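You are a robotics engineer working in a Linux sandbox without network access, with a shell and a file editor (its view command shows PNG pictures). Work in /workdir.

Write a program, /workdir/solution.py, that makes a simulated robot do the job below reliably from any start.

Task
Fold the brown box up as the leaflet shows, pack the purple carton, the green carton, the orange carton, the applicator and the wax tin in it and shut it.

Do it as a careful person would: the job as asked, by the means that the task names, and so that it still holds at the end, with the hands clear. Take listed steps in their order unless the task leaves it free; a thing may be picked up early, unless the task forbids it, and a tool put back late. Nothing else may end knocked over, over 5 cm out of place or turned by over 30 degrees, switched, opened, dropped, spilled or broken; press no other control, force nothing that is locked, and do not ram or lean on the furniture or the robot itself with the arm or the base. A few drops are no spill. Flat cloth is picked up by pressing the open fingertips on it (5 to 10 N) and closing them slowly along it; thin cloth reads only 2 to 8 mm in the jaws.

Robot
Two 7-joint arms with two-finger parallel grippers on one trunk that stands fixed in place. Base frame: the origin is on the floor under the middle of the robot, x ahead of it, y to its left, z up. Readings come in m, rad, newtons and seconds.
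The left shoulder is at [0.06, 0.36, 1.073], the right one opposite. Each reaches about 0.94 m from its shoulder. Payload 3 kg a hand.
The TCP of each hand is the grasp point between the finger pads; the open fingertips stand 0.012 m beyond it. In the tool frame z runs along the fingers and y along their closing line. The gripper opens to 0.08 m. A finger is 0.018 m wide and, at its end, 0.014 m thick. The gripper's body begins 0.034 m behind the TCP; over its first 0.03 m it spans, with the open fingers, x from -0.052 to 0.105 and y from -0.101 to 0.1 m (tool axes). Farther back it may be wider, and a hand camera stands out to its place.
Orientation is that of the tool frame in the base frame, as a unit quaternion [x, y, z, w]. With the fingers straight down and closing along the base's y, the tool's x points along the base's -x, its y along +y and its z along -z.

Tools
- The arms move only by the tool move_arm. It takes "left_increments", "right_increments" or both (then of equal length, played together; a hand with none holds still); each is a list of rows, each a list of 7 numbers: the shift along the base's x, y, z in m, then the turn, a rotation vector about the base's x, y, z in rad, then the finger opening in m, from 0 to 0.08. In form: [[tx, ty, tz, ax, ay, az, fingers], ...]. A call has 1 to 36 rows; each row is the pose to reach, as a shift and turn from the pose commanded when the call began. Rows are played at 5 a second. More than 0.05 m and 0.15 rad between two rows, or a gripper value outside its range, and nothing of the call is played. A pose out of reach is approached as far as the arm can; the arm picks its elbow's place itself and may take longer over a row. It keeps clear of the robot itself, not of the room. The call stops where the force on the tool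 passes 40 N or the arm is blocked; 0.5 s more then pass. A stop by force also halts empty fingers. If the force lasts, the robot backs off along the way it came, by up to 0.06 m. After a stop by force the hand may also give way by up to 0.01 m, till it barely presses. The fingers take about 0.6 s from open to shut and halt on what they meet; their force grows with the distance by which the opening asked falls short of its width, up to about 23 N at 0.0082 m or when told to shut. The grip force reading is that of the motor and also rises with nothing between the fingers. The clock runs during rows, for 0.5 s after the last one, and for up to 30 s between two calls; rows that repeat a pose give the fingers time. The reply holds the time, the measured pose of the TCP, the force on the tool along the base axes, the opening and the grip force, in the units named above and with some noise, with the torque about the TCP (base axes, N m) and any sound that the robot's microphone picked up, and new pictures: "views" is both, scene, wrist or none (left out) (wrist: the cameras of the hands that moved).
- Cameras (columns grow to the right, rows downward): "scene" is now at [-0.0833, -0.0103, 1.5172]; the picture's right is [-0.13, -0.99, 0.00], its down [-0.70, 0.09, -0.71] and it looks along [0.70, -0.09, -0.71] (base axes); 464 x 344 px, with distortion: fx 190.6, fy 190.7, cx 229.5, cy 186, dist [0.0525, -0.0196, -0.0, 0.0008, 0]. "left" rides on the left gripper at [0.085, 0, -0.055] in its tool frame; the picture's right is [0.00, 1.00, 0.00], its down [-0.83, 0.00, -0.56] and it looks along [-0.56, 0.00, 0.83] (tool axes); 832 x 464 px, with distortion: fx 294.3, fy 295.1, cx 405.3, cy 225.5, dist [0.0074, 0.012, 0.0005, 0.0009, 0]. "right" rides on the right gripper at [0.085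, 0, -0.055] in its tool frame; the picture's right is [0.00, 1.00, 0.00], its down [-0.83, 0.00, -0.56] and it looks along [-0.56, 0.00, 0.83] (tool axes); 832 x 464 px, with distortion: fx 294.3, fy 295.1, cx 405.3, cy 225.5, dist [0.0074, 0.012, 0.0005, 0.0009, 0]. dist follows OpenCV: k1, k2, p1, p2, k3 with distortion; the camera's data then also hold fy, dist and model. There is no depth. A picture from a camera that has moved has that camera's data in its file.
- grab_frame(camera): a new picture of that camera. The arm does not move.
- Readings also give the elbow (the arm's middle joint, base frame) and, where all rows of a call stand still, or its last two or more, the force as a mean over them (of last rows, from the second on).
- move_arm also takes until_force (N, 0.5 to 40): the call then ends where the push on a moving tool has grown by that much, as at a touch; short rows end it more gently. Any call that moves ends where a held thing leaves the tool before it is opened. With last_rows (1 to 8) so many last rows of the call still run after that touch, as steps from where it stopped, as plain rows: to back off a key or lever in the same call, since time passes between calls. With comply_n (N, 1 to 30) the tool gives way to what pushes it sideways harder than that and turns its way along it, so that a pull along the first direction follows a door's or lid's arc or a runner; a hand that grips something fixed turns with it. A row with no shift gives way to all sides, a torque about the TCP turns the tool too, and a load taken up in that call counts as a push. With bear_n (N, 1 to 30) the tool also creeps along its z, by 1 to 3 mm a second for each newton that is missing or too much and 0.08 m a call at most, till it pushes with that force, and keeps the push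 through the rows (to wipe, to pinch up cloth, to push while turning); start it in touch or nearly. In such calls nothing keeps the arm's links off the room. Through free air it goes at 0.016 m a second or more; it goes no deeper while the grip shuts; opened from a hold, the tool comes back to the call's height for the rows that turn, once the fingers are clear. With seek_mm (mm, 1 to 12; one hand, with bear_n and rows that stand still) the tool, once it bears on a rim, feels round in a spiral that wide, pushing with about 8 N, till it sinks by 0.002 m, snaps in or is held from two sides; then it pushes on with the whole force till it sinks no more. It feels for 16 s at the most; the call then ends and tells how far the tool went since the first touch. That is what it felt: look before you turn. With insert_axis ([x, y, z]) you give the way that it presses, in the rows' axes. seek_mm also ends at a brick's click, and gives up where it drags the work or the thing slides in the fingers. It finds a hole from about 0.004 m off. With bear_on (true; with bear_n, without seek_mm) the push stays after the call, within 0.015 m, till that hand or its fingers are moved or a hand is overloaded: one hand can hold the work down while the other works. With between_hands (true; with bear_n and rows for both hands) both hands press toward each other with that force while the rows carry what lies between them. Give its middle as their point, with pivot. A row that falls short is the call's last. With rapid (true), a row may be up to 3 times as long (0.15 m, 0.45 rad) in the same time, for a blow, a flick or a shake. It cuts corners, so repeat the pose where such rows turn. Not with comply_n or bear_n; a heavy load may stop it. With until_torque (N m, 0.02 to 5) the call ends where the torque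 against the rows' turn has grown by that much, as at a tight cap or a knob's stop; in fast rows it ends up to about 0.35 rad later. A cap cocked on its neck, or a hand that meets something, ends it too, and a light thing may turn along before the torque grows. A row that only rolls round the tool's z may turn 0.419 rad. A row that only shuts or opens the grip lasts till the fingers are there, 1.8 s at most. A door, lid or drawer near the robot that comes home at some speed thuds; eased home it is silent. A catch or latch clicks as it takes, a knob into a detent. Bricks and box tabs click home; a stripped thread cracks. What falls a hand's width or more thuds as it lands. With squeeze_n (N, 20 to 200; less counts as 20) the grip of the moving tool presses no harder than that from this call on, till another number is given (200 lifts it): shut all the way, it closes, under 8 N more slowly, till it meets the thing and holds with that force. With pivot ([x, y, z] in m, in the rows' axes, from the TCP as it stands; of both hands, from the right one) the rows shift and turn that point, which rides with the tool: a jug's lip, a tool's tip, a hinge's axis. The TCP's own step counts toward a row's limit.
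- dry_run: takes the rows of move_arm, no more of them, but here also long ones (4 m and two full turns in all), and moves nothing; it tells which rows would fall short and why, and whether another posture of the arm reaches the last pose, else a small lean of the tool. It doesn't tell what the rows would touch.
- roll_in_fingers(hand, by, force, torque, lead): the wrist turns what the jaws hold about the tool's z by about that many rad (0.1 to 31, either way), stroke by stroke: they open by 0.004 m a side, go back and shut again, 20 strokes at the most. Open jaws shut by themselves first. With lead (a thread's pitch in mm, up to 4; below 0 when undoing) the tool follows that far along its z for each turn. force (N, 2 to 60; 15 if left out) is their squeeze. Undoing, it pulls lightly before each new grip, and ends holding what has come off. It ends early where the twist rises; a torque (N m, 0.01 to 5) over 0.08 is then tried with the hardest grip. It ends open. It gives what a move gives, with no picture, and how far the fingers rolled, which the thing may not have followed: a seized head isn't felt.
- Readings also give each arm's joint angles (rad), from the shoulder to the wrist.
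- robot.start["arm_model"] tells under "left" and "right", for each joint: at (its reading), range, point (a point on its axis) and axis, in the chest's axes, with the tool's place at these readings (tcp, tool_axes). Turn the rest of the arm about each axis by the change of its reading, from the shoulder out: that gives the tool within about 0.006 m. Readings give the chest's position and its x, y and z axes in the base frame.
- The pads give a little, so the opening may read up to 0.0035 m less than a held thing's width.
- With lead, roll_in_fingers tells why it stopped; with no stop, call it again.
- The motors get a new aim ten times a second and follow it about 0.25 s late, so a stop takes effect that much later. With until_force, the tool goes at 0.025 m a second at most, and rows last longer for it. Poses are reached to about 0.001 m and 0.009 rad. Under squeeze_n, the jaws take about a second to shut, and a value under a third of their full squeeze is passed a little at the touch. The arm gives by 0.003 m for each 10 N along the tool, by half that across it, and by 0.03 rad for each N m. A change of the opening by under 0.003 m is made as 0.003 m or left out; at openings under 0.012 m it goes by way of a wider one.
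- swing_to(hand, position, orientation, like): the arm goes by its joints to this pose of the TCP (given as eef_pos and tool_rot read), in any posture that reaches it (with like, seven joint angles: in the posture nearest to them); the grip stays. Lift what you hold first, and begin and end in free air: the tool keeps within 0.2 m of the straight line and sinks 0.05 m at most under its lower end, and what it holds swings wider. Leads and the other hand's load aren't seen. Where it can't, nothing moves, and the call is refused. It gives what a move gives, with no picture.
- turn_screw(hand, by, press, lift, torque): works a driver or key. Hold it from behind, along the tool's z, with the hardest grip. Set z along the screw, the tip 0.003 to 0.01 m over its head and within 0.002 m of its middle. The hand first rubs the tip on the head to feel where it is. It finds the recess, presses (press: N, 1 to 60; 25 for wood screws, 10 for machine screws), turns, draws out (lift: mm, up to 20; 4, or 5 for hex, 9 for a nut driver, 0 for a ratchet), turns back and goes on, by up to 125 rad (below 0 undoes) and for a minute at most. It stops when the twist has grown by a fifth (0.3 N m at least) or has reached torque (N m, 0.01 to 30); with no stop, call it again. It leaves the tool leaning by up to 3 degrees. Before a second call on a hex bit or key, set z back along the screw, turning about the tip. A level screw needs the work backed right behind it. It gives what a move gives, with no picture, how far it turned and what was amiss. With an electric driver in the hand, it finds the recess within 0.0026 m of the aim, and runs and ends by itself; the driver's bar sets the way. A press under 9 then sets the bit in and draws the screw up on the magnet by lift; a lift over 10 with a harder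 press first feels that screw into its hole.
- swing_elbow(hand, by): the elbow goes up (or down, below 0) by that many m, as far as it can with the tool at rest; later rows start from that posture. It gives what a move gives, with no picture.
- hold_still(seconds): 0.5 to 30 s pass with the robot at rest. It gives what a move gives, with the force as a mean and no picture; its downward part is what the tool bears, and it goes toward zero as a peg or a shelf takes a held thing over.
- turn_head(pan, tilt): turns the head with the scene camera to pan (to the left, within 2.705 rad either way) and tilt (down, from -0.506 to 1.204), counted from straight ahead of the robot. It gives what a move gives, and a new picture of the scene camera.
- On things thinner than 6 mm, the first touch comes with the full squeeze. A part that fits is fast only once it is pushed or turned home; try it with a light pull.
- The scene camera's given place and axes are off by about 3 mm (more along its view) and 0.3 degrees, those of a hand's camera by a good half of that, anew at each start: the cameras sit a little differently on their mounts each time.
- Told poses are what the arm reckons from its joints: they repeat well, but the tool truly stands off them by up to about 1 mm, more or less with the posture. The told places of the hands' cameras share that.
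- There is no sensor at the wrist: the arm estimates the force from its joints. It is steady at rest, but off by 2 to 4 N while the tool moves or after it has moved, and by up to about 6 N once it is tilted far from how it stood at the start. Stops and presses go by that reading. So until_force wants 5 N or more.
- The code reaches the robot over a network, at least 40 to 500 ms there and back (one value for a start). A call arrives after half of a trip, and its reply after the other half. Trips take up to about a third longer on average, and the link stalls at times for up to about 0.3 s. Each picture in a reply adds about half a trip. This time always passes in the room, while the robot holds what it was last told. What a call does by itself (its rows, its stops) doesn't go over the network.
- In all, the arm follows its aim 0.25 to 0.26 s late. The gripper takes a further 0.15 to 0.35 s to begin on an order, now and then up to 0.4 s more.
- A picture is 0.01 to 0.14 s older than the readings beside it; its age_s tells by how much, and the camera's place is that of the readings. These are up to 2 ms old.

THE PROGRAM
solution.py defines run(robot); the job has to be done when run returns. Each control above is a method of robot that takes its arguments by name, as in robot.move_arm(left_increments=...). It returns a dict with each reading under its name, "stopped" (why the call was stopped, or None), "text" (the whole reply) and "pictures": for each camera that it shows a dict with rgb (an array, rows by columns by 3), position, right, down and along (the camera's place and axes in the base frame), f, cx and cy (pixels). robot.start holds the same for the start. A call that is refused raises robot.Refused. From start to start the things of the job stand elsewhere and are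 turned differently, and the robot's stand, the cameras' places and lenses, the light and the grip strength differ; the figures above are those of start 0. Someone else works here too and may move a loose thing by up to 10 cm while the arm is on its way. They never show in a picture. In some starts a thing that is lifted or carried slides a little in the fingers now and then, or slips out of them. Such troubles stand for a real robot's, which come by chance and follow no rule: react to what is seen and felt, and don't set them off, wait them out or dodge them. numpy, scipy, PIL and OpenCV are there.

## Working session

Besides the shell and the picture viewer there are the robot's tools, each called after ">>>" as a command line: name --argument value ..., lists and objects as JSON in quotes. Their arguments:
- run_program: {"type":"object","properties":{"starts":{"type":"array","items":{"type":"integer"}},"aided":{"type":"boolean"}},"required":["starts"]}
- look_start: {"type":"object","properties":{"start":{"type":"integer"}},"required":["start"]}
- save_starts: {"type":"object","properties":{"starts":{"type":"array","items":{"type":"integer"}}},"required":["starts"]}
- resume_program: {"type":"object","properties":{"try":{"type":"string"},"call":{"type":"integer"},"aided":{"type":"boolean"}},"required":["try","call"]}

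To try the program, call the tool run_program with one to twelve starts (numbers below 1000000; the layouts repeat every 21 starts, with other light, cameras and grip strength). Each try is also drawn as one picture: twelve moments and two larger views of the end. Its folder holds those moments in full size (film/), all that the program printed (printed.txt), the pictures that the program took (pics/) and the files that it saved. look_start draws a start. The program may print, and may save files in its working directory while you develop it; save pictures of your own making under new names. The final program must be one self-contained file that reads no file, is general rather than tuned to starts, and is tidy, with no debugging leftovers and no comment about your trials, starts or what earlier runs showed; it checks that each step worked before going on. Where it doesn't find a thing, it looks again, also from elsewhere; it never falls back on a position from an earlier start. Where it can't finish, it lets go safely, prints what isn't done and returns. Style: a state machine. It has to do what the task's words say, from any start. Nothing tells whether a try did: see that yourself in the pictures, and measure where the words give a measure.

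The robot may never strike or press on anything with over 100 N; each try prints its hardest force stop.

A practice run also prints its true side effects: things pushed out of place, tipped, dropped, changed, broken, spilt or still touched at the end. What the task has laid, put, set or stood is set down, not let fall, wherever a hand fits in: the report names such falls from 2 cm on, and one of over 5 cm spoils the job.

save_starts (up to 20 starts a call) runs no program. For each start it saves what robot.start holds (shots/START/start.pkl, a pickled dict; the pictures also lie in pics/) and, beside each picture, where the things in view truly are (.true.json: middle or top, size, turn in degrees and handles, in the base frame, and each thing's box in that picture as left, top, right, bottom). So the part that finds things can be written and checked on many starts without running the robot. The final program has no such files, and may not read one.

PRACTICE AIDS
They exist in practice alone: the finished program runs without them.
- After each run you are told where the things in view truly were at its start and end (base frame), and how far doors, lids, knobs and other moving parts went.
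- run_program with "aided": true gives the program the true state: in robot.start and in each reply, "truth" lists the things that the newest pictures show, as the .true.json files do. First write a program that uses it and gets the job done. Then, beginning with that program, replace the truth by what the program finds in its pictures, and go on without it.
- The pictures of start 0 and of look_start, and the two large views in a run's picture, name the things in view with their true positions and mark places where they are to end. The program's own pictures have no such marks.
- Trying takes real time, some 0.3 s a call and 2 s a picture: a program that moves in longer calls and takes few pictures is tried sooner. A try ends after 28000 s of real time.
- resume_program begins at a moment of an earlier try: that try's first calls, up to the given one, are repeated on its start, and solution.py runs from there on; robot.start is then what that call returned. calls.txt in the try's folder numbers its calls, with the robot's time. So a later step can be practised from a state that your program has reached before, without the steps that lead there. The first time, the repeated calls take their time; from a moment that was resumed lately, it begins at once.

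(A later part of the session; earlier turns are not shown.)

```bash
cd /workdir; sed -n 1,330p src/d_hands.py
```

```text
# ---------------------------------------------------------------------------- folding moves

def widest_roll(gap):
    """The roll at which the palm of a hand standing on its inner finger nears the table."""
    overhang = 94 - gap / 2
    return math.degrees(math.acos(4 / math.hypot(46, overhang))) - atand(overhang, 46)


def plan_bend(crease, most):
    """The inset and the (roll, gap, opening asked) rows that bend a panel by rolling and closing."""
    fold, overhang = crease.fold, crease.overhangs
    for roll in np.arange(-20 if overhang else -1 if fold < 9 else 0.5, 26):
        inset = crease.inset_for(roll)
        hooked = crease.edge_in_hand(inset, fold, roll)[1]
        if hooked < 23:
            break
    asked = 76.9 if overhang or fold >= 22 else 74 if fold < 9 else 75.4
    gap, rows = 80, [(roll, 79, asked)] * 3
    while roll + 2.5 < widest_roll(gap) - 1 and fold < most:
        roll += 2.5
        while crease.edge_in_hand(inset, fold, roll)[1] < hooked and fold < 90 + roll:
            fold += 0.25
        gap = crease.gap_at(inset, fold, roll)
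        asked = gap - 3 if gap <= asked - 0.05 else asked
        rows.append((roll, gap - 1, asked))
    if hooked > 18:
        while fold < min(most, 104 + roll) and gap > 17:
            gap -= 3.05
            roll = min(roll, widest_roll(gap - 2))
            while crease.gap_at(inset, fold, roll) > gap and fold < most:
                fold += 0.25
            rows.append((roll, gap - 1, gap - 3))
        rows += plan_tip_push(inset, fold, most, roll, gap, rows[-1][2], 5)
    return inset, rows[0][0], rows


def plan_overfold(crease, most):
    """The same for a standing panel that is to be pushed over and down."""
    for first_roll in range(24, 0, -1):
        inset = crease.inset_for(first_roll)
        if crease.edge_in_hand(inset, crease.fold, first_roll)[1] > 20:
            break
    fold, roll, gap, rows = crease.fold, first_roll, 80, []
    while fold < 90 + roll:
        gap -= 3.05
        roll = min(roll + 2, widest_roll(gap - 2) - 1)
        while crease.gap_at(inset, fold, roll) > gap and fold < most:
            fold += 0.25
        rows.append((roll, gap - 1, gap - 2))
    return inset, first_roll, rows + plan_tip_push(inset, fold, most, roll, gap, gap - 2, 4)


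def plan_tip_push(inset, fold, most, roll, gap, asked, step):
    """Rows in which the outer fingertip follows one spot of the panel over the crease."""
    radius, rows = (gap + 9) * sind(roll) / sind(fold), []
    while fold < most:
        fold = min(most, fold + step)
        out = inset + radius * cosd(fold) + 1.5 * sind(fold)
        up = radius * sind(fold) - 1.5 * cosd(fold) - 1.5
        gap = math.hypot(out, up) - 9
        asked = gap - 2 if gap <= asked - 1.05 else asked
        rows.append((atand(up, out), gap, asked))
    return rows


Hold = collections.namedtuple('Hold', 'hand spot camera opening lean')
FRONT_HOLD = Hold(LEFT, (65, -155), (1, 0), 66, 0)
HOLDS = {'near side': Hold(RIGHT, (-40, 20), (-1, 0), 80, 0), 'far side': FRONT_HOLD,
         'near back ear': FRONT_HOLD, 'far back ear': FRONT_HOLD,
         'far front ear': Hold(LEFT, (68, -188), (0, -1), 30, 14),
         'near front ear': Hold(RIGHT, (0, 170), (0, 1), 80, 0)}


class Hands:
    """The moves that fold the box. Each starts and ends with the fingers clear of the card."""

    SINK = 0.45     # mm that an arm's aim must sink for each newton of push
    SWAY = 0.1      # mm that a pressing fingertip strays forward for each newton
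    DENT = 0.45     # mm that the card gives under a touch
    DWELL = 5       # s for which a fold is held; it then keeps 0.6 of its angle

    def __init__(self, arms):
        self.arms = arms
        self.holder = LEFT

    # ---- one finger holds the sheet down, the other folds the panel beyond the crease

    def roll_of(self, crease):
        return math.degrees(math.asin(self.arms.pose(RIGHT)[1].apply(UP) @ crease.outward))

    def height_of(self, crease, across):
        """The height of the point that lies across mm outward of the right fingertips' middle."""
        return crease.local(self.arms.tip(RIGHT))[1] + across * sind(self.roll_of(crease))

    def press_down(self, crease, roll, gap, height, force, extra_roll):
        """Sinks the inner finger onto the sheet until it pushes with about that force."""
        shares = np.minimum(1, np.arange(1, 9) / 7)
        extra_roll += 0.07 * force - 0.5 * crease.outward[0]
        bottom = CARD - self.SINK * force
        poses = [(*crease.stance(s, roll + s * extra_roll, gap, height + s * (bottom - height)), gap) for s in shares]
        rows = np.array(self.arms.increments(crease.stance(0, roll, gap, height), poses))
        rows[:, 0] -= self.SWAY * force * shares / 1000
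        return self.arms.rows(RIGHT, rows)

    def pry(self, crease):
        """Cracks a crease: the outer finger pinches the panel's edge and rolls it up."""
        arms, inset, flat = self.arms, 9, crease.fold < FLAT
        force, squeezes = (19, (4.8, 3.1, 3.1)) if crease.buckles else (25, (6.3, 3.1))
        roll = -math.degrees(3.9 / (crease.width + inset)) if flat else -1
        gap = crease.gap_at(inset, crease.fold, roll)
        table = self.feel_table(crease, inset + 16, roll, gap) if flat else -0.4
        arms.travel(RIGHT, *crease.stance(inset - 5, roll, gap, 16), gap, height=TABLE + (0.014 if flat else 0.13))
        arms.must(RIGHT, crease.stance(inset - 5, roll, gap, table + 5.6), step=0.006)
        arms.move(RIGHT, crease.stance(inset + 2, roll, gap, table + 5.2), step=0.002)
        standing = self.press_down(crease, roll, gap, CARD + 1.2, force, 0.6)
        if standing and (not flat or self.level(crease, gap, table, force)):
            asked = gap
            for squeeze in squeezes:
                asked -= squeeze
                pinch = [*(-0.0005 * crease.outward), 0, 0, 0, asked / 1000]
                if not arms.rows(RIGHT, [pinch] * 3) or arms.grip(RIGHT) > 6:
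                    break
            gap = arms.gap(RIGHT)
            rolls = np.linspace(0, min(widest_roll(gap) + 3.5, 42 - 0.8 * crease.fold), 15)
            poses = [(*crease.stance(r * inset / 520, r, gap - min(3, r / 10) * inset / 26), asked) for r in rolls]
            if not arms.reply['stopped'] and self.play(poses) and arms.gap(RIGHT) > asked:
                arms.wait(self.DWELL)
        self.step_off(crease)

    def feel_table(self, crease, inset, roll, gap):
        """The height at which the right arm finds the table, by a touch on the flat panel, mm."""
        self.arms.travel(RIGHT, *crease.stance(inset, roll, gap, 14), gap)
        self.arms.move(RIGHT, crease.stance(inset, roll, gap, 2), step=0.001, until_force=5)
        return self.height_of(crease, gap / 2 + 9) - CARD + self.DENT

    def play(self, poses):
        """Plays the poses as steps from the first, which stands for the right hand's present aim."""
        return all(self.arms.rows(RIGHT, self.arms.increments(poses[first], poses[first + 1:first + 37]))
                   for first in range(0, len(poses) - 1, 36))

    def level(self, crease, gap, table, force):
        """Trims roll and push until the outer finger just grazes the table."""
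        for _ in range(3):
            roll, lack = self.roll_of(crease), force - self.arms.force(RIGHT)[2]
            high = self.height_of(crease, gap / 2) - table - 0.1
            if abs(high) < 0.2 and abs(lack) < 4:
                break
            poses = [(*crease.stance(0, roll - s * math.degrees(high / (gap + 9)), gap, CARD - 0.4 * lack * s), gap)
                     for s in (0.33, 0.67, 1)]
            if not self.arms.rows(RIGHT, self.arms.increments(crease.stance(0, roll, gap), poses)):
                return False
        return True

    def bend(self, crease):
        """Bends a panel whose edge is off the table."""
        self.stroke(crease, *plan_bend(crease, min(crease.most, 140)), force=20)
        self.step_off(crease)

    def turn_up(self, crease):
        """Takes a half-raised panel by its faces and turns it on."""
        arms, fold = self.arms, crease.fold
        edge = np.array([crease.width * cosd(fold) + 1.5 * sind(fold),
                         crease.width * sind(fold) - 1.5 * cosd(fold) + 1.5])

        def grip_at(angle, radius):
            return crease.point(radius * cosd(angle), 1.5 + radius * sind(angle)), crease.turn(angle - 90)

        for roll in range(-22, 0):
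            depth = min(20, (edge[1] + 13.5 * sind(roll) - 1.5) / cosd(roll))
            gap = max(22, 3 + (6 + depth * cosd(fold - roll)) / sind(fold - roll))
            middle = edge + np.array([[sind(roll), cosd(roll)], [-cosd(roll), sind(roll)]]) @ [depth, 3 - gap / 2]
            around = crease.point(*middle), crease.turn(roll)
            above = around[0] - around[1].apply(UP * 0.04), around[1]
            if max(stretch(RIGHT, *around), stretch(RIGHT, *above)) < REACH:
                break
        radius = crease.width - depth + 2
        most = min(crease.most, 88 + atand(radius + 47, 103))
        arms.travel(RIGHT, *above, gap, height=above[0][2] + 0.04)
        arms.must(RIGHT, around, step=0.006)
        arms.set_jaws(RIGHT, 0)
        arms.move(RIGHT, grip_at(90 + roll, radius), step=0.002)
        arms.move(RIGHT, *(grip_at(angle, radius) for angle in np.linspace(90 + roll, most, 16)))
        arms.wait(self.DWELL)
        rest = max(90 + roll, 0.6 * most)
        arms.move(RIGHT, *(grip_at(angle, radius) for angle in np.linspace(most, rest, 8)))
        arms.must(RIGHT, *[(*arms.aim[RIGHT], 40)] * 3, grip_at(rest, crease.width + 25))

    def overfold(self, crease):
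        """Folds a standing panel nearly flat onto the sheet, so that it stays upright."""
        if self.stroke(crease, *plan_overfold(crease, crease.most), force=18):
            self.arms.wait(self.DWELL)
        self.step_off(crease)

    def stroke(self, crease, inset, roll, rows, force):
        """Stands the inner finger on the sheet and plays the rows. Tells whether they ran to their end."""
        arms = self.arms
        tip, turn = crease.stance(inset - 4, roll, 80, 4.8)
        far, near = (tip - turn.apply(UP * back) for back in (0.035, 0.006))
        arms.must(RIGHT, *arms.route(RIGHT, far, turn, 80), (near, turn))
        arms.move(RIGHT, (tip, turn), crease.stance(inset + 1.5, roll, 80, 4.8), step=0.002)
        going = self.press_down(crease, roll, 80, self.height_of(crease, -49), force, 0)
        for _ in range(2):
            lack = force - arms.force(RIGHT)[2]
            if going and abs(lack) >= 3:
                going = arms.nudge(RIGHT, [-UP * 0.0004 * lack * s for s in (0.33, 0.67, 1)])
        poses = [(*crease.stance(0, r, gap), asked) for r, gap, asked in rows]
        return going and self.play([crease.stance(0, roll, 80), *poses])

    def step_off(self, crease):
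        """Takes the weight off the inner finger, opens outward and withdraws."""
        arms = self.arms
        rise = min(0.011, 0.003 + 0.0004 * max(arms.force(RIGHT)[2], 0))
        free = arms.tip(RIGHT)[2] + 0.003
        for _ in range(3):
            if arms.nudge(RIGHT, [UP * rise / 2, UP * rise]) or arms.tip(RIGHT)[2] > free:
                break
        tip, turn = arms.pose(RIGHT)
        across, gap = turn.apply([0, 1, 0]), arms.gap(RIGHT)
        across *= np.sign(across @ crease.outward)
        path = [(tip + across * (g - gap) / 2000, turn, g) for g in np.linspace(gap, 80, 2 + int((80 - gap) / 10))[1:]]
        back = path[-1][0] - turn.apply(UP * 0.03)
        away = [(back, turn, 80), (back + UP * 0.05, crease.turn(0))]
        if not arms.move(RIGHT, *path, *away):
            arms.must(RIGHT, path[-1], *away)

    def carry(self, box, goal):
        """Slides the box to the goal by its near side wall."""
        arms, fold = self.arms, box.folds['near side']

        def grip_at(place, radius):
            crease = Crease(place, 'near side')
            return crease.point(radius * cosd(fold), 1.5 + radius * sind(fold)), crease.turn(fold - 90)

        arms.travel(RIGHT, *grip_at(box, 75), 30)
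        arms.must(RIGHT, grip_at(box, 33), step=0.015)
        arms.set_jaws(RIGHT, 0)
        arms.move(RIGHT, grip_at(goal, 33), step=0.012)
        arms.set_jaws(RIGHT, 30)
        arms.must(RIGHT, grip_at(goal, 80), step=0.02)

    # ---- one hand keeps the box still

    def press_sheet(self, box, hold):
        """Presses the flat sheet on the table with both fingertips, and keeps pressing."""
        arms, force, hand, camera = self.arms, 18, hold.hand, box.way(*hold.camera, 0)
        turn = tool_turn(-UP * cosd(hold.lean) - camera * sind(hold.lean), camera)
        arms.travel(hand, box.point(*hold.spot, 14), turn, hold.opening)
        arms.must(hand, (box.point(*hold.spot, 4.5 + 9 * sind(hold.lean)), turn), step=0.003)
        push = np.array([-self.SWAY * force, 0, -1.5 - 0.42 * force]) / 1000
        arms.nudge(hand, [push * s for s in np.linspace(0.125, 1, 8)])
        self.keep_pressing(hand, force)

    def press_back_ears(self, box):
        """The right palm bears on the back ears, which keeps the sides upright and the box still."""
        turn = tool_turn(-UP, box.way(0, 1, 0))
        self.arms.travel(RIGHT, box.point(0, 117, 18), turn, 30)
        self.arms.move(RIGHT, (box.point(0, 117, 0), turn), step=0.002)
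        self.keep_pressing(RIGHT, 16)

    def keep_pressing(self, hand, force):
        self.holder = hand
        if not self.arms.nudge(hand, [np.zeros(3)] * 4, bear_n=force, bear_on=True):
            raise Setback(f'the {hand} hand could not hold the box down')

    def stop_pressing(self, hand):
        self.arms.nudge(hand, [UP * z for z in (0.005, 0.012, 0.04, 0.08)])

    def grip_near_side(self, box, y, pitch):
        arms, turn = self.arms, tool_turn(box.way(0, sind(pitch), -cosd(pitch)), box.way(0, -1, 0))
        tip, self.holder = box.point(101.5, y, 8 + pitch), LEFT
        arms.travel(LEFT, tip - turn.apply(UP * 0.05), turn, 30)
        arms.must(LEFT, (tip, turn), step=0.02)
        arms.set_jaws(LEFT, 0)
        arms.shift(LEFT, -UP * 0.0015)

    def release_near_side(self):
        tip, turn = self.arms.aim[LEFT]
        self.arms.must(LEFT, *[(tip + UP * 0.0015, turn, 30)] * 3, (tip - turn.apply(UP * 0.05), turn), step=0.02)

    # ---- the sides

    def push_side(self, hand, box, side, most):
        """Closed fingers fold a side wall over, so far that it springs back to upright."""
        arms, crease, lean = self.arms, Crease(box, side), 24 if hand == LEFT else 0
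        turn = tool_turn(-sind(lean) * crease.outward - cosd(lean) * UP, crease.outward)

        def pushing(fold, clear=0.0):
            radius, down = (np.interp(fold + lean, [85, 95], ends) for ends in ([53, 44], [9, 0]))
            out = radius * cosd(fold) + 1.5 * sind(fold) + 9 * cosd(lean) - down * sind(lean)
            up = 1.5 + radius * sind(fold) - 1.5 * cosd(fold) - 9 * sind(lean) - down * cosd(lean)
            return crease.point(out + clear, max(up, 12)) + box.way(0, -0.062, 0), turn

        def in_reach(pose):
            if hand == LEFT:
                return leaned(pose, turn.apply([1, 0, 0]), sway)
            return leaned(pose, crease.along, lean_needed(hand, [pose], crease.along))

        folds = np.linspace(crease.fold, most, 30)
        path = [pushing(crease.fold, 12), *map(pushing, folds)]
        sway = np.clip(lean_needed(hand, path, turn.apply([1, 0, 0])), 17, 20)
        beside, *path = map(in_reach, path)
        arms.travel(hand, *beside, 0, height=0.85)
        arms.move(hand, *path)
        arms.wait(self.DWELL)
        reached = folds[np.argmin([np.linalg.norm(arms.tip(hand) - tip) for tip, _ in path])]
        back = [in_reach(pushing(fold)) for fold in np.linspace(reached, 0.6 * reached - 20, 7)[1:]]
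        arms.must(hand, *back, (back[-1][0] + crease.outward * 0.008 + UP * 0.02, back[-1][1]))

    # ---- the ears

    def sweep_ear(self, hand, box, ear, most):
        """The outer finger folds the ear in while the inner one keeps the side wall from tipping."""
        arms, (sx, sy) = self.arms, np.sign(PANELS[ear].hinge)
        side, camera = box.folds[PANELS[ear].parent], -1 if ear == 'far front ear' else 1

        def pose(x, y, swing):
            turn = tool_turn(-UP, box.way(camera * cosd(swing), -camera * sx * sy * sind(swing), 0))
            upright, axis = (box.point(sx * x, sy * y, 16), turn), box.way(0, 1, 0)
            return leaned(upright, axis, lean_needed(hand, [upright], axis, 0.028), 0.028)

        def backed(swing):
            return pose(85 + 8 * min(1, (42 - swing) / 25) + 47 * sind(swing), 38 + 47 * cosd(swing), swing)

        def pushing(fold, clear=0.0):
            off = 9 * abs(cosd(fold)) + 7 * abs(sind(fold)) + 1.5 + clear
            x = 101.5 + 20 * cosd(side + 6 * cosd(fold)) - 42 * sind(fold) + off * cosd(fold)
            return pose(x, 41.5 + 42 * cosd(fold) + off * sind(fold), 0)
```

```bash
cd /workdir; sed -n 331,579p src/d_hands.py
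```

```text
        arms.travel(hand, *backed(42), 80, height=0.85)
        arms.must(hand, *map(backed, np.linspace(42, -8, 14)), *map(pushing, np.linspace(52, most, 13)))
        arms.wait(self.DWELL)
        rest = 0.6 * most - 10
        tip, turn = pushing(rest, 4)
        arms.must(hand, *map(pushing, np.linspace(most - 15, rest, 4)), (tip, turn), (tip + UP * 0.09, turn))

    def tuck_ear(self, box, ear):
        """Closed fingers fold a back ear on, until it stays out of the back wall's way."""
        sx, turn = np.sign(PANELS[ear].hinge[0]), tool_turn(-UP, box.way(0, 1, 0))

        def pushing(fold, z=30):
            off = 14 * abs(cosd(fold)) + 9 * abs(sind(fold)) + 1.5
            x, y = 101.5 - 38 * sind(fold) + off * cosd(fold), 88.5 + 38 * cosd(fold) + off * sind(fold)
            return box.point(sx * x, y, z), turn

        start = box.folds[ear] - 18
        self.arms.travel(RIGHT, *pushing(start), 0, height=0.84)
        self.arms.must(RIGHT, *map(pushing, np.linspace(start, 146, 18)))
        self.arms.wait(self.DWELL)
        self.arms.must(RIGHT, *map(pushing, np.linspace(134, 76, 6)), pushing(76, 85))

    # ---- the front wall

    FRONT_X = 45    # where along the front wall the left hand works

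    def pull_front(self, box):
        """Cracks the front wall's crease by pulling at the standing inner wall."""
        arms, crease = self.arms, Crease(box, 'front', self.FRONT_X)
        slope = sum(box.folds[name] for name in ('front', 'ridge', 'inner'))

        def grip_at(fold, slope, along=39):
            return (crease.point(53 * cosd(fold) + along * cosd(slope), 1.5 + 53 * sind(fold) + along * sind(slope)),
                    crease.turn(slope - 90))

        pull = [grip_at(f, np.interp(f, [crease.fold, max(50, crease.fold + 10)], [slope, 100]))
                for f in np.linspace(crease.fold, 80, 20)]
        pull += [grip_at(f, 68 + 0.4 * f) for f in np.linspace(70, 42, 4)]
        path = [grip_at(crease.fold, slope, 85), *pull, grip_at(42, 84.8, 85)]
        lean = lean_needed(LEFT, path, box.way(0, 1, 0))
        above, *pull, away = (leaned(pose, box.way(0, 1, 0), lean) for pose in path)
        arms.travel(LEFT, *above, 40, height=0.88)
        arms.must(LEFT, pull[0], step=0.02)
        arms.set_jaws(LEFT, 0)
        arms.move(LEFT, *pull[1:])
        arms.must(LEFT, *[(*arms.aim[LEFT], 40)] * 3, away)

    def roll_front(self, box):
        """Stands the front wall up, rolls the inner wall over the ears and presses its tabs into their slots."""
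        arms, crease, axis = self.arms, Crease(box, 'front', self.FRONT_X), box.way(0, 1, 0)
        slope = sum(box.folds[name] for name in ('front', 'ridge', 'inner'))

        def inner_at(out, up, roll, gap):
            return crease.point(out + gap / 2 * cosd(roll), up + gap / 2 * sind(roll)), crease.turn(roll), gap

        def outer_at(up, roll, gap, asked):
            return crease.point(2 - gap / 2 * cosd(roll), up - gap / 2 * sind(roll)), crease.turn(roll), asked

        def pushing(fold, slope, roll, gap):
            back = 14 * np.clip((190 + roll - slope) / 20, 0, 1)
            return inner_at(53 * cosd(fold) + 34 * cosd(slope) + 1.5 * sind(slope) + back * cosd(roll),
                            1.5 + 53 * sind(fold) + 34 * sind(slope) - 1.5 * cosd(slope) + back * sind(roll), roll, gap)

        if slope - crease.fold > 85:
            over = [inner_at(15, 68, -28, 56), inner_at(3, 68, -33, 56), inner_at(-20, 69, -40, 52)]
        else:
            over = [pushing(crease.fold + (85 - crease.fold) * s, slope + (125 - slope) * s, -22 - 20 * s, 50)
                    for s in np.linspace(0, 1, 8)] + [pushing(86, 140, -42, 56), pushing(88, 155, -42, 52)]
        over += [inner_at(*p) for p in ((-34, 62, -40, 48), (-36, 54, -36, 46), (-35, 46, -28, 41), (-31, 36, -15, 34),
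                                        (-25, 29, -5, 27), (-19, 25, 0, 21))]
        ends = [outer_at(18, 8, 24, 24), outer_at(18, 8, 15, 0), outer_at(18, 0, 10, 0)]
        lean = lean_needed(LEFT, over + ends, axis, 0.04)
        *over, wide, pinched, upright = (leaned(p, axis, lean, 0.04) for p in over + ends)
        if crease.fold > 70:
            arms.park(RIGHT)
            arms.travel(LEFT, wide[0] - wide[1].apply(UP * 0.07), wide[1], 60)
            arms.must(LEFT, (*wide[:2], 60), step=0.008)
        else:
            self.press_back_ears(box)
            arms.travel(LEFT, over[0][0] + crease.outward * 0.012, *over[0][1:], height=0.89)
            arms.must(LEFT, *over, step=0.005)
            self.stop_pressing(RIGHT)
            arms.move(LEFT, wide, step=0.003)
        arms.move(LEFT, *[pinched] * 4, upright, step=0.003)
        for _ in range(6):
            if arms.clicked:
                break
            self.seat_tabs()
        tip, turn = arms.pose(LEFT)
        arms.move(LEFT, *[(tip, turn, 40)] * 3, (tip - turn.apply(UP * 0.08), turn), step=0.02)

    def seat_tabs(self):
        """The left fingers pinch the tabs over their slots, and ease off while the palm bears on the ridge."""
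        arms = self.arms
        arms.rows(LEFT, [[0] * 7] * 4)
        arms.rows(LEFT, [[0] * 7] * 8, bear_n=24)
        arms.rows(LEFT, [[0] * 6 + [0.013]] * 12, bear_n=26)
        arms.nudge(LEFT, [UP * 0.005, UP * 0.011])

    def press_ridge(self, box):
        """Presses the tabs to the bottom of their slots. Gives the ridge's height, mm."""
        turn = tool_turn(-UP, box.way(1, 0, 0))
        self.arms.travel(RIGHT, box.point(0, -76, 66), turn, 0)
        self.arms.move(RIGHT, (box.point(0, -76, 45), turn), step=0.001)
        height = box.local(self.arms.tip(RIGHT))[2]
        self.arms.must(RIGHT, (box.point(0, -76, 90), turn), step=0.01)
        return height

    # ---- the back wall and the lid

    def lift_lid(self, box):
        """Cracks the back wall's crease by lifting the lid at its flap."""
        arms, flap = self.arms, box.folds['flap']

        def grip_at(fold, along=20):
            slope = fold + flap
            return (box.lid_point(fold, 0, -35, 172.5 + along * cosd(flap), along * sind(flap)),
                    tool_turn(box.way(0, -cosd(slope), -sind(slope)), box.way(-1, 0, 0)))

        arms.travel(RIGHT, *grip_at(box.folds['back'], 70), 30)
        arms.must(RIGHT, grip_at(box.folds['back']), step=0.02)
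        arms.set_jaws(RIGHT, 0)
        arms.move(RIGHT, *map(grip_at, np.linspace(box.folds['back'], 60, 20)[1:]))
        arms.move(RIGHT, *map(grip_at, np.linspace(52, 16, 6)))
        arms.must(RIGHT, *[(*arms.aim[RIGHT], 30)] * 3, grip_at(16, 70))

    @staticmethod
    def behind_lid(box, slope, x, gap):
        """Fingers that push the lid up from behind."""
        pitch = np.clip((75 - slope) * 0.35, 0, 18)
        turn = tool_turn(box.way(0, -sind(pitch), -cosd(pitch)), box.way(0, 1, 0))
        if slope < 90:
            return box.lid_point(slope, 0, x, 174, -1.5) + turn.apply([0.009, 0, 0.014]), turn, gap
        return box.lid_point(90, slope - 90, x, 160, -1.5) + turn.apply([0.009, 0, 0]), turn, gap

    def get_behind_lid(self, box, x, gap):
        slope = box.folds['back'] + box.folds['lid']
        tip, turn, _ = self.behind_lid(box, slope, x, gap)
        self.arms.travel(RIGHT, tip + box.way(0, 0.015, -0.004), turn, gap, height=max(0.95, tip[2] + 0.06))
        return slope

    def raise_back(self, box):
        """Pushes the back wall upright once; the lid then rests high enough to be shut later."""
        slope = self.get_behind_lid(box, 0, 60)
        self.arms.move(RIGHT, *(self.behind_lid(box, s, 0, 60) for s in np.linspace(slope, 100, 26)))
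        tip, turn, _ = self.behind_lid(box, 42, 0, 60)
        tip += box.way(0, 0.015, 0)
        self.arms.must(RIGHT, *(self.behind_lid(box, s, 0, 60) for s in np.linspace(100, 42, 10)),
                       (tip, turn), (tip + UP * 0.09, turn))

    @staticmethod
    def wing_depth(radius, x):
        """How far under the lid a fingertip at x is that follows one spot of a wing round its crease."""
        return math.sqrt(radius ** 2 - np.clip(x - 98.5, 0, 0.7 * radius) ** 2)

    def astride_lid(self, box, slope, x):
        """The right hand with one fingertip on the lid and the other's corner at -x, by the far wing."""
        gap, gape, share = 66, 180 - slope, np.clip((slope - 92) / 28, 0, 1)
        dy = min((self.wing_depth(31, x) - 3.5) / max(sind(gape), 0.01), gap * cosd(20)) * share
        dx = math.sqrt(gap ** 2 - dy ** 2)
        along = np.interp(slope, [90, 120], [160, 150 - dy * cosd(gape)])
        flank = np.array([dy, -dx, 0]) / gap
        middle = np.array([-dx, -dy, 0]) / 2 - 9 * flank
        lean = turn_about(box.way(0, -1, 0), 8 * share)
        return (box.lid_point(90, slope - 90, dx - x, along, -1.5) + lean.apply(box.way(*middle)) / 1000,
                lean * tool_turn(-UP, box.way(*-flank)), gap)

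    def beside_wing(self, box, slope, x):
        """The slanted left fingers with a corner at x, by the near wing. Their tips lie flat on it once it is in."""
        turn = turn_about(UP, -3) * tool_turn(box.way(-sind(55), 0, -cosd(55)), UP)
        return box.lid_point(90, slope - 90, x, 150, self.wing_depth(28, x)) - turn.apply([0.009, -0.014, 0]), turn, 0

    def shut_lid(self, box):
        """Swings the lid over, squeezes both wings in between the sides and pushes on. Gives the slope reached."""
        arms, ajar = self.arms, 125
        slopes = np.linspace(ajar, 180, 38)
        home = [self.astride_lid(box, s, 116) for s in slopes]

        def both(slopes, xs, **options):
            steps = list(np.broadcast(slopes, xs))
            return arms.follow({RIGHT: [self.astride_lid(box, *step) for step in steps],
                                LEFT: [self.beside_wing(box, *step) for step in steps]}, **options)

        def reached():
            return int(np.argmin([abs(tip[2] - arms.tip(RIGHT)[2]) for tip, *_ in home]))

        self.grip_near_side(box, -55, 24)
        slope = self.get_behind_lid(box, -95, 66)
        arms.must(RIGHT, *(self.behind_lid(box, s, -95, 66) for s in np.linspace(slope, 89.9, 14)),
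                  *(self.astride_lid(box, s, 130) for s in np.linspace(92, ajar, 13)))
        self.release_near_side()
        tip, turn = arms.aim[LEFT]
        beside, slanted, _ = self.beside_wing(box, ajar, 160)
        arms.must(LEFT, (tip + box.way(0.06, -0.02, 0.01), turn, 0), (beside + box.way(0.01, -0.02, -0.01), slanted),
                  (beside, slanted), self.beside_wing(box, ajar, 130))
        for wide, narrow in ((130, 94.5), (94.5, 92)):
            both(ajar, np.linspace(wide, narrow, 12))
            if both(slopes[1:20], narrow, until_force=9):
                break
            both(slopes[reached()::-1], narrow)
        both(slopes[reached()], np.linspace(narrow, 116, 5))
        for first in range(reached() + 1, len(slopes), 3) if slopes[reached()] > 145 else ():
            hardest = 9 if slopes[first] < 170 else 14
            if not arms.move(RIGHT, *home[first:first + 3]) or arms.force(RIGHT)[2] > hardest:
                break
        slope = slopes[reached()]
        arms.shift(LEFT, box.way(0.07, 0, 0.01))
        if slope < 160:
            arms.move(RIGHT, *home[reached()::-2], step=0.005)
        else:
            arms.shift(RIGHT, UP * 0.03, step=0.005)
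        arms.shift(RIGHT, UP * 0.1)
        return slope

    def press_lid(self, box):
        """Presses the lid home and holds it there until its creases have set. Gives its height, mm."""
        arms, turn = self.arms, tool_turn(-UP, box.way(0, 1, 0))
        home = box.point(-25, -45, 52.5), turn
        arms.travel(RIGHT, box.point(-25, -45, 125), turn, 50, height=0.9)
        arms.move(RIGHT, home, step=0.002, until_force=12)
        if box.local(arms.tip(RIGHT))[2] > 75:
            self.keep_pressing(RIGHT, 12)
            self.tuck_flap(box)
            arms.sync(RIGHT)
            arms.move(RIGHT, home, step=0.002, until_force=12)
        arms.wait(self.DWELL)
        height = box.local(arms.tip(RIGHT))[2]
        arms.shift(RIGHT, UP * 0.06, step=0.006)
        return height

    def tuck_flap(self, box):
        """The left fingers push the flap, whose edge stands on the ridge, into the box."""
        turn = tool_turn(box.way(0, sind(45), -cosd(45)), UP)
        outside, inside = (box.point(25, y, 76) - turn.apply([0.009, 0, 0]) for y in (-108, -76))
        self.arms.travel(LEFT, outside, turn, 0, height=0.85)
        self.arms.move(LEFT, (inside, turn), step=0.002)
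        self.arms.must(LEFT, (outside + UP * 0.03, turn), step=0.01)
        self.arms.park(LEFT)

    def retreat(self):
        """Lets go of whatever the hands touch and takes them up."""
        arms = self.arms
        for hand in (OTHER[self.holder], self.holder):
            if arms.tip(hand)[2] < TABLE + 0.24:
                arms.nudge(hand, [UP * 0.002, UP * 0.004])
                tip, turn = arms.pose(hand)
                opening = min(80, arms.gap(hand) + 16)
                back = tip - turn.apply(UP * 0.04)
                arms.move(hand, *[(tip, turn, opening)] * 3, (back, turn), (back + UP * 0.06, turn), step=0.015)
```

```bash
cd /workdir; cat src/e_pack.py src/f_job.py
```

```text
# ---------------------------------------------------------------------------- packing

PLACES = {'purple carton': (-52, -25), 'green carton': (48, 44), 'orange carton': (-2, -22),
          'applicator': (50, -34), 'wax tin': (-40, 50)}
RELAY = (20, -170)      # where the left hand passes goods on to the right one
Grasp = collections.namedtuple('Grasp', 'hand tip turn opening pitch height')


def hand_outline(opening):
    """Points on the underside of a hand, from its fingertips in the tool's axes."""
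    points = [(x, y, 47) for x in (-24, 0, 24) for y in np.linspace(-103, 103, 37)]
    points += [(x, y, up) for x, up in ((-52, 57), (70, 62), (89, 62), (108, 62)) for y in (-17, 17)]
    points += [(x, s * (opening / 2 + y), up) for x in (-9, 9) for s in (-1, 1)
               for y, up in ((0, 0), (7, 0), (14, 0), (20, 24), (26, 32))]
    return np.array(points) * [0.001, 0.001, -0.001]


def height_under(points, box, goods):
    """The height of the box's walls or of the goods under the points."""
    x, y, _ = np.moveaxis((points - box.origin) @ box.turn.as_matrix() * 1000, -1, 0)
    within, around = (np.abs(x) < 98) & (y > -81) & (y < 86), (np.abs(x) < 105) & (np.abs(y) < 95)
    heights = np.where(around & ~within, TABLE + 0.055, TABLE + CARD / 1000)
    for good in goods:
        local = (points - good.foot) @ turn_about(UP, good.yaw).as_matrix() * 1000
        over = (np.abs(local[..., :2]) < np.array(good.size[:2]) / 2 + 1.5).all(-1)
        heights = np.maximum(heights, over * (good.foot[2] + good.size[2] / 1000))
    return heights


def tray_rim(tray):
    """The four sides of the tray's rim, with a margin, as things to keep clear of."""
    corners = cv2.boxPoints(cv2.minAreaRect(np.float32(tray)))
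    return [Good('rim', np.array([*(a + b) / 2, TABLE]), atand(*(b - a)[::-1]), (1000 * np.linalg.norm(b - a), 18, 10))
            for a, b in zip(corners, np.roll(corners, 1, 0))]


def plan_grasp(hand, good, box, others):
    """The plainest grasp across the good that is in reach and clear of the rest, or None.

    The right hand grasps from straight above, as it must in the box. The left one may lean.
    """
    if hand == RIGHT and good.foot[1] > 0.07:
        return None
    leans, round_good = hand == LEFT, good.name == TIN
    if round_good:
        yaws = [(yaw, 0) for yaw in range(0, 360, 15)]
    else:
        skews = (0, -15, 15, -30, 30, -40, 40) if leans else (0,)
        yaws = [(good.yaw + end + skew, skew) for end in (0, 180) for skew in skews]
    options = []
    for yaw, skew in yaws:
        twist = abs(wrap(math.radians(yaw + 180) - WRIST_MIDDLE[hand]))
        options += [(pitch + 2 * abs(roll) + height + 0.6 * abs(skew) + 4 * twist, yaw, skew, pitch, roll, height)
                    for pitch in (range(0, 46, 5) if leans else [0])
                    for roll in (range(-15, 16, 3) if leans and not round_good else [0])
                    for height in range(9, good.size[2] - 4, 3) if twist < 2.6]
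    for _, yaw, skew, pitch, roll, height in sorted(options):
        turn = (Rot.from_euler('ZY', [yaw, -pitch], degrees=True) * tool_turn(-UP, [1, 0, 0])
                * Rot.from_euler('x', roll, degrees=True))
        tip = good.foot + UP * height / 1000 + turn.apply(UP * 0.004 * sind(pitch))
        opening = good.size[1] / cosd(skew) + 18 * abs(tand(skew)) + 14
        if stretch(hand, tip, turn) < REACH + 0.002:
            points = tip + turn.apply(np.vstack([hand_outline(opening), hand_outline(good.size[1])]))
            if (points[:, 2] - np.maximum(height_under(points, box, others), good.foot[2])).min() > 0.002:
                return Grasp(hand, tip, turn, min(opening, 80), pitch, tip[2] - good.foot[2])
    return None


def plan_place(good, grasp, box, packed):
    """The free spot in the box nearest to the good's own place; if none is free, one on top of others."""
    length, width, height = good.size
    turn = tool_turn(-UP, box.way(0, 1, 0))
    spots = np.array(PLACES[good.name]) + np.mgrid[-120:121:3, -90:91:2].reshape(2, -1).T
    spots = spots[(np.abs(spots - [0, 4]) < [88 - width / 2, 80 - length / 2]).all(1)]     # leaves the flap room
    feet = box.origin + box.turn.apply(np.column_stack([spots, np.zeros(len(spots))])) / 1000
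    sole = np.mgrid[-0.5:0.5:5j, -0.5:0.5:9j, 0:1].reshape(3, -1).T * [width, length, 0] / 1000
    under = height_under(feet[:, None] + box.turn.apply(sole), box, packed)
    feet[:, 2] = under.max(1)
    hand = feet[:, None] + UP * grasp.height + turn.apply(hand_outline(width + 6))
    borne = (under > feet[:, 2:] - 0.003).mean(1)
    clear = (hand[..., 2] - height_under(hand, box, packed)).min(1) > 0
    cost = (np.linalg.norm(spots - PLACES[good.name], axis=1) + 300 * (feet[:, 2] > TABLE + 0.005) + 500 * (1 - borne)
            + 1000 * ~clear + 2000 * (feet[:, 2] + height / 1000 > TABLE + 0.052))
    return feet[np.argmin(cost)], turn


class Packer:
    """Picks goods up and sets them down."""

    def __init__(self, arms, eyes):
        self.arms, self.eyes = arms, eyes

    def approach(self, good, grasp, box, others):
        """Looks at the good from close by. Gives it with the grasp for where it lies now."""
        hand = grasp.hand
        self.arms.park(OTHER[hand])
        for _ in range(3):
            self.arms.travel(hand, grasp.tip - grasp.turn.apply(UP * 0.07), grasp.turn, 80)
            seen = self.eyes.find_good(good.name, [self.eyes.view(hand)], box, good.foot)
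            grasp = seen and plan_grasp(hand, seen, box, others)
            if not grasp:
                break
            if np.linalg.norm(seen.foot - good.foot) < 0.012:
                return seen, grasp
            good = seen
        raise Setback(f'the {good.name} is not where it was')

    def pick(self, good, grasp):
        arms, hand, back = self.arms, grasp.hand, -grasp.turn.apply(UP)
        arms.must(hand, *[(grasp.tip + back * 0.045, grasp.turn, grasp.opening)] * 3)
        if not arms.move(hand, (grasp.tip, grasp.turn), step=0.004, until_force=10):
            raise Setback(f'the fingers met something beside the {good.name}')
        arms.set_jaws(hand, 0)
        if not 0.5 * good.size[1] < arms.gap(hand) < good.size[1] + 8:
            raise Setback(f'the {good.name} is not between the fingers')
        self.carry(good, hand, (grasp.tip + back * 0.03, grasp.turn), step=0.01)

    def carry(self, good, hand, *waypoints, **options):
        """Moves with the good, and on if it slides in the fingers. Tells whether it arrived."""
        for _ in range(3):
            arrived = self.arms.move(hand, *waypoints, laden=True, **options)
            if self.arms.gap(hand) < 0.4 * good.size[1]:
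                raise Setback(f'the {good.name} slipped out')
            if arrived:
                return True
            waypoints = waypoints[-1:]
        return False

    def put(self, good, grasp, foot, turn, over, room=12, slack=0.012):
        """Carries the good so high over the table and lowers it until it touches down.

        If that is more than the slack too early, the good stays in the hand. Tells whether it was set down.
        """
        arms, hand, tip = self.arms, grasp.hand, foot + UP * grasp.height
        here, here_turn = arms.aim[hand]
        height = max(TABLE + over + grasp.height, here[2])
        if not (self.carry(good, hand, (np.array([*here[:2], height]), here_turn))
                and self.carry(good, hand, (np.array([*tip[:2], height]), turn), step=0.03)):
            return False
        arms.move(hand, (tip - UP * 0.003, turn), step=0.003, laden=True, until_force=7)
        if arms.gap(hand) > 0.4 * good.size[1] and arms.tip(hand)[2] > tip[2] + slack:
            self.carry(good, hand, (np.array([*tip[:2], height]), turn), step=0.02)
            return False
        tip = arms.tip(hand)
        arms.must(hand, *[(tip, turn, good.size[1] + room)] * 4, (tip - turn.apply(UP * 0.03), turn),
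                  (tip + UP * 0.11, turn), step=0.02)
        return True

    def pack(self, good, grasp, box, others):
        """The right hand puts the good in the box, the left one where the right can take it."""
        good, grasp = self.approach(good, grasp, box, others)
        self.pick(good, grasp)
        if grasp.hand == RIGHT and self.put(good, grasp, *plan_place(good, grasp, box, others), 0.074, 6):
            return
        ahead = -1 if grasp.hand == LEFT and grasp.pitch <= 10 else 1
        turn = tool_turn(box.way(0, ahead * sind(grasp.pitch), -cosd(grasp.pitch)), box.way(0, ahead, 0))
        for x in (0, 55, -55):
            if self.put(good, grasp, box.point(RELAY[0] + x, RELAY[1], 0), turn, 0.045):
                return
        self.put(good, grasp, grasp.tip - UP * grasp.height, grasp.turn, 0.045, slack=0.05)
        raise Setback(f'no room to set the {good.name} down')


# ---------------------------------------------------------------------------- the job

class State(enum.Enum):
    SURVEY = 'find the blank'
    SIDES = 'fold the sides up'
    EARS = 'fold the ears in'
    INNER = 'raise the inner wall'
    FRONT = 'raise the front wall'
    LOCK = 'lock the front wall with its tabs'
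    FLAP = "fold the lid's flap"
    WINGS = "fold the lid's wings"
    BACK = 'raise the back wall'
    PACK = 'pack the goods'
    SHUT = 'shut the lid'
    DONE = 'done'


class Job:
    """The state machine. Each state's method makes at most one move and gives the next state.

    After each move the box is looked at, and the state judges the outcome from what is seen.
    """

    VISITS = {State.SURVEY: 4, State.SIDES: 50, State.EARS: 20, State.INNER: 40, State.FRONT: 12, State.LOCK: 10,
              State.FLAP: 40, State.WINGS: 40, State.BACK: 16, State.PACK: 40, State.SHUT: 10}

    def __init__(self, robot):
        self.arms = Arms(robot)
        self.hands = Hands(self.arms)
        self.eyes = Eyes(self.arms)
        self.packer = Packer(self.arms, self.eyes)
        self.state = State.SURVEY
        self.box = None
        self.due = None         # the look that the last move calls for
        self.strokes = collections.Counter()    # how often each choice of strokes has come up for a panel
        self.grasps = collections.Counter()     # how often each good has been reached for
        self.packed = []        # the goods that were last seen in the box
        self.pressed = False    # whether the lid has been pressed home since it was last swung

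    def run(self):
        visits, trouble = collections.Counter(), ''
        while self.state is not State.DONE and visits[self.state] < self.VISITS[self.state]:
            visits[self.state] += 1
            try:
                if trouble:
                    trouble = ''
                    self.withdraw()
                if self.due:
                    self.box, self.due = self.eyes.look(self.box, *self.due), None
                self.state = getattr(self, self.state.name.lower())()
            except Setback as setback:
                trouble = f' ({setback})'
        self.withdraw()
        if self.state is not State.DONE:
            left = list(State)[list(State).index(self.state):-1]
            print(f'Could not {self.state.value}{trouble}. Not done: ' + '; '.join(state.value for state in left) + '.')

    def withdraw(self):
        """Lets go and parks both hands, as far as they can."""
        for step in (self.hands.retreat, lambda: self.arms.park(LEFT), lambda: self.arms.park(RIGHT)):
            with contextlib.suppress(Setback):
                step()

    def expect(self, focus, *moved):
        """Notes which panels the coming move will fold, and the Y at which to look afterwards."""
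        self.due = focus, moved

    def fold_of(self, name):
        return self.box.folds[name]

    # ---- keeping the box where the hands can work on it

    def workplace(self, front, rear):
        """The place by the table's edge with that many mm free towards the tray and the towel."""
        room = self.eyes.room
        x = room.edge + (0.11 if room.edge < 0.545 else 0.10)
        tray, towel = (p[np.abs(p[:, 0] - x) < 0.11, 1] for p in (room.tray, room.towel))
        y = max(-0.19, towel.max(initial=-1) + rear / 1000)
        return Box(x, min(y, tray.min(initial=1) - front / 1000), math.pi, self.box.folds)

    def bring_to(self, goal, focus, inward=25, sideways=20, askew=6):
        """Carries the box to the goal if it has strayed too far. Tells whether it did."""
        off = goal.local(self.box.origin)
        if abs(off[0]) < inward and abs(off[1]) < sideways and abs(math.degrees(wrap(self.box.yaw - goal.yaw))) < askew:
            return False
        self.expect(focus)
        self.hands.carry(self.box, goal)
        self.box = goal
        return True

    def bend_on(self, name, focus, most):
        """The next stroke on a panel, chosen by how far it stands up. If one fails, another gets its turn."""
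        crease, hands = Crease(self.box, name, most=most, table_edge=self.eyes.room.edge), self.hands
        if crease.overhangs and crease.fold < 28:
            strokes = hands.bend,
        else:
            strokes = next(strokes for below, *strokes in (
                (FLAT, hands.pry), (11, hands.pry, hands.bend), (20, hands.bend, hands.bend, hands.pry),
                (28, hands.bend, hands.bend, hands.turn_up), (60, hands.turn_up, hands.bend), (180, hands.overfold))
                if crease.fold < below)
        tried = self.strokes[(name, *strokes)]
        self.strokes[(name, *strokes)] += 1
        self.expect(focus, name)
        strokes[tried % len(strokes)](crease)

    def fold_held(self, move, name, most):
        """One hand holds the sheet down while the other makes the move."""
        hold = HOLDS[name]
        worker = OTHER[hold.hand]
        self.expect(0, name)
        self.arms.park(worker)
        self.hands.press_sheet(self.box, hold)
        move(worker, self.box, name, most)
        self.arms.park(worker)
        self.hands.stop_pressing(hold.hand)

    # ---- the states

    def survey(self):
        self.box = self.eyes.survey()
        self.expect(0)
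        return State.SIDES

    def sides(self):
        if self.fold_of('near side') > 52 and self.bring_to(self.workplace(230, 385), 0):
            return State.SIDES
        for side in SIDES:
            if self.fold_of(side) < 19:
                self.bend_on(side, 0, 66)
            elif self.fold_of(side) < 79:
                self.fold_held(self.hands.push_side, side, 147)
            else:
                continue
            return State.SIDES
        return State.EARS

    def ears(self):
        for ear in BACK_EARS + FRONT_EARS:
            least, most = (40, 105) if ear in BACK_EARS else (72, 138)
            if self.fold_of(ear) < least:
                if not self.bring_to(self.workplace(230, 385), 0, 12, 12, 4):
                    self.fold_held(self.hands.sweep_ear, ear, most)
                return State.EARS
        return State.INNER

    def inner(self):
        if Crease(self.box, 'ridge').fold >= 50:
            return State.FRONT
        if not self.bring_to(self.workplace(230, 385), -70):
            self.bend_on('ridge', -70, 130)
        return State.INNER

    def front(self):
        if self.fold_of('front') > 20:
            self.arms.clicked = False
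            return State.LOCK
        if not self.bring_to(self.workplace(200, 385), -70, 12, 12, 4):
            self.expect(-70, 'front', 'ridge')
            self.hands.press_back_ears(self.box)
            self.hands.pull_front(self.box)
            self.hands.stop_pressing(RIGHT)
        return State.FRONT

    def lock(self):
        """The wall is locked once its tabs have clicked and its ridge is felt at the right height."""
        wall = ['front', 'ridge', 'inner']
        self.expect(-70, *wall, *BACK_EARS)
        if not self.arms.clicked:
            self.hands.roll_front(self.box)
            self.box.folds.update(dict.fromkeys([*wall, *SIDES, *FRONT_EARS], 90.0))
        elif 52.5 < self.hands.press_ridge(self.box) < 57.5:
            self.box.folds.update(dict.fromkeys(wall, 90.0))
            self.expect(150)
            return State.FLAP
        else:
            self.arms.clicked = False
        return State.LOCK

    def flap(self):
        if self.fold_of('flap') >= 99:
            return State.WINGS
        if not self.bring_to(self.workplace(130, 460), 220):
            self.bend_on('flap', 220, 178)
        return State.FLAP

    def wings(self):
        for wing in WINGS:
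            if self.fold_of(wing) < 48:
                if not self.bring_to(self.workplace(130, 460), 220, 20, 50):
                    self.bend_on(wing, 220, 93)
                return State.WINGS
        return State.BACK

    def back(self):
        slope = self.fold_of('back') + self.fold_of('lid')
        if slope > 24:
            self.expect(-50)
            return State.PACK
        if self.bring_to(self.workplace(215, 350), 150, 12, 12, 4):
            return State.BACK
        lacking = [ear for ear in BACK_EARS if self.fold_of(ear) < 76]
        self.expect(100, *lacking or ['back', 'lid'])
        self.arms.park(RIGHT)
        self.hands.grip_near_side(self.box, -30, 18)
        for ear in lacking:
            self.hands.tuck_ear(self.box, ear)
        if not lacking and slope < 9:
            self.hands.lift_lid(self.box)
        elif not lacking:
            self.hands.raise_back(self.box)
        self.hands.release_near_side()
        return State.BACK

    def pack(self):
        self.expect(-50)
        goods = self.eyes.find_goods(self.box, self.packed)
        self.packed = [good for good in goods if self.box.holds(good.foot)]
        loose = [good for good in goods if not self.box.holds(good.foot)]
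        if not loose:
            self.expect(100)
            return State.SHUT
        loose.sort(key=lambda good: self.grasps[good.name] // 4)    # as listed, unless one keeps failing
        for good in loose:
            others = [other for other in goods if other is not good] + tray_rim(self.eyes.room.tray)
            grasp = plan_grasp(RIGHT, good, self.box, others) or plan_grasp(LEFT, good, self.box, others)
            if grasp:
                self.grasps[good.name] += 1
                self.packer.pack(good, grasp, self.box, others)
                return State.PACK
        raise Setback(f'the {loose[0].name} is out of reach')

    def shut(self):
        gape = 180 - self.fold_of('back') - self.fold_of('lid')
        self.expect(0, 'back', 'lid')
        if gape < 6 and self.pressed:
            return State.DONE
        self.pressed = False
        if gape < 25:
            self.pressed = self.hands.press_lid(self.box) < 55.2
            self.box.folds.update(back=90.0, lid=90.0 if self.pressed else 75.0)
        elif (slope := self.hands.shut_lid(self.box)) > 160:
            self.box.folds.update(dict.fromkeys(['back', *WINGS, *BACK_EARS], 90.0), lid=slope - 90)
        else:
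            self.box.folds.update(back=60.0, lid=25.0)
        return State.SHUT


def run(robot):
    Job(robot).run()
```

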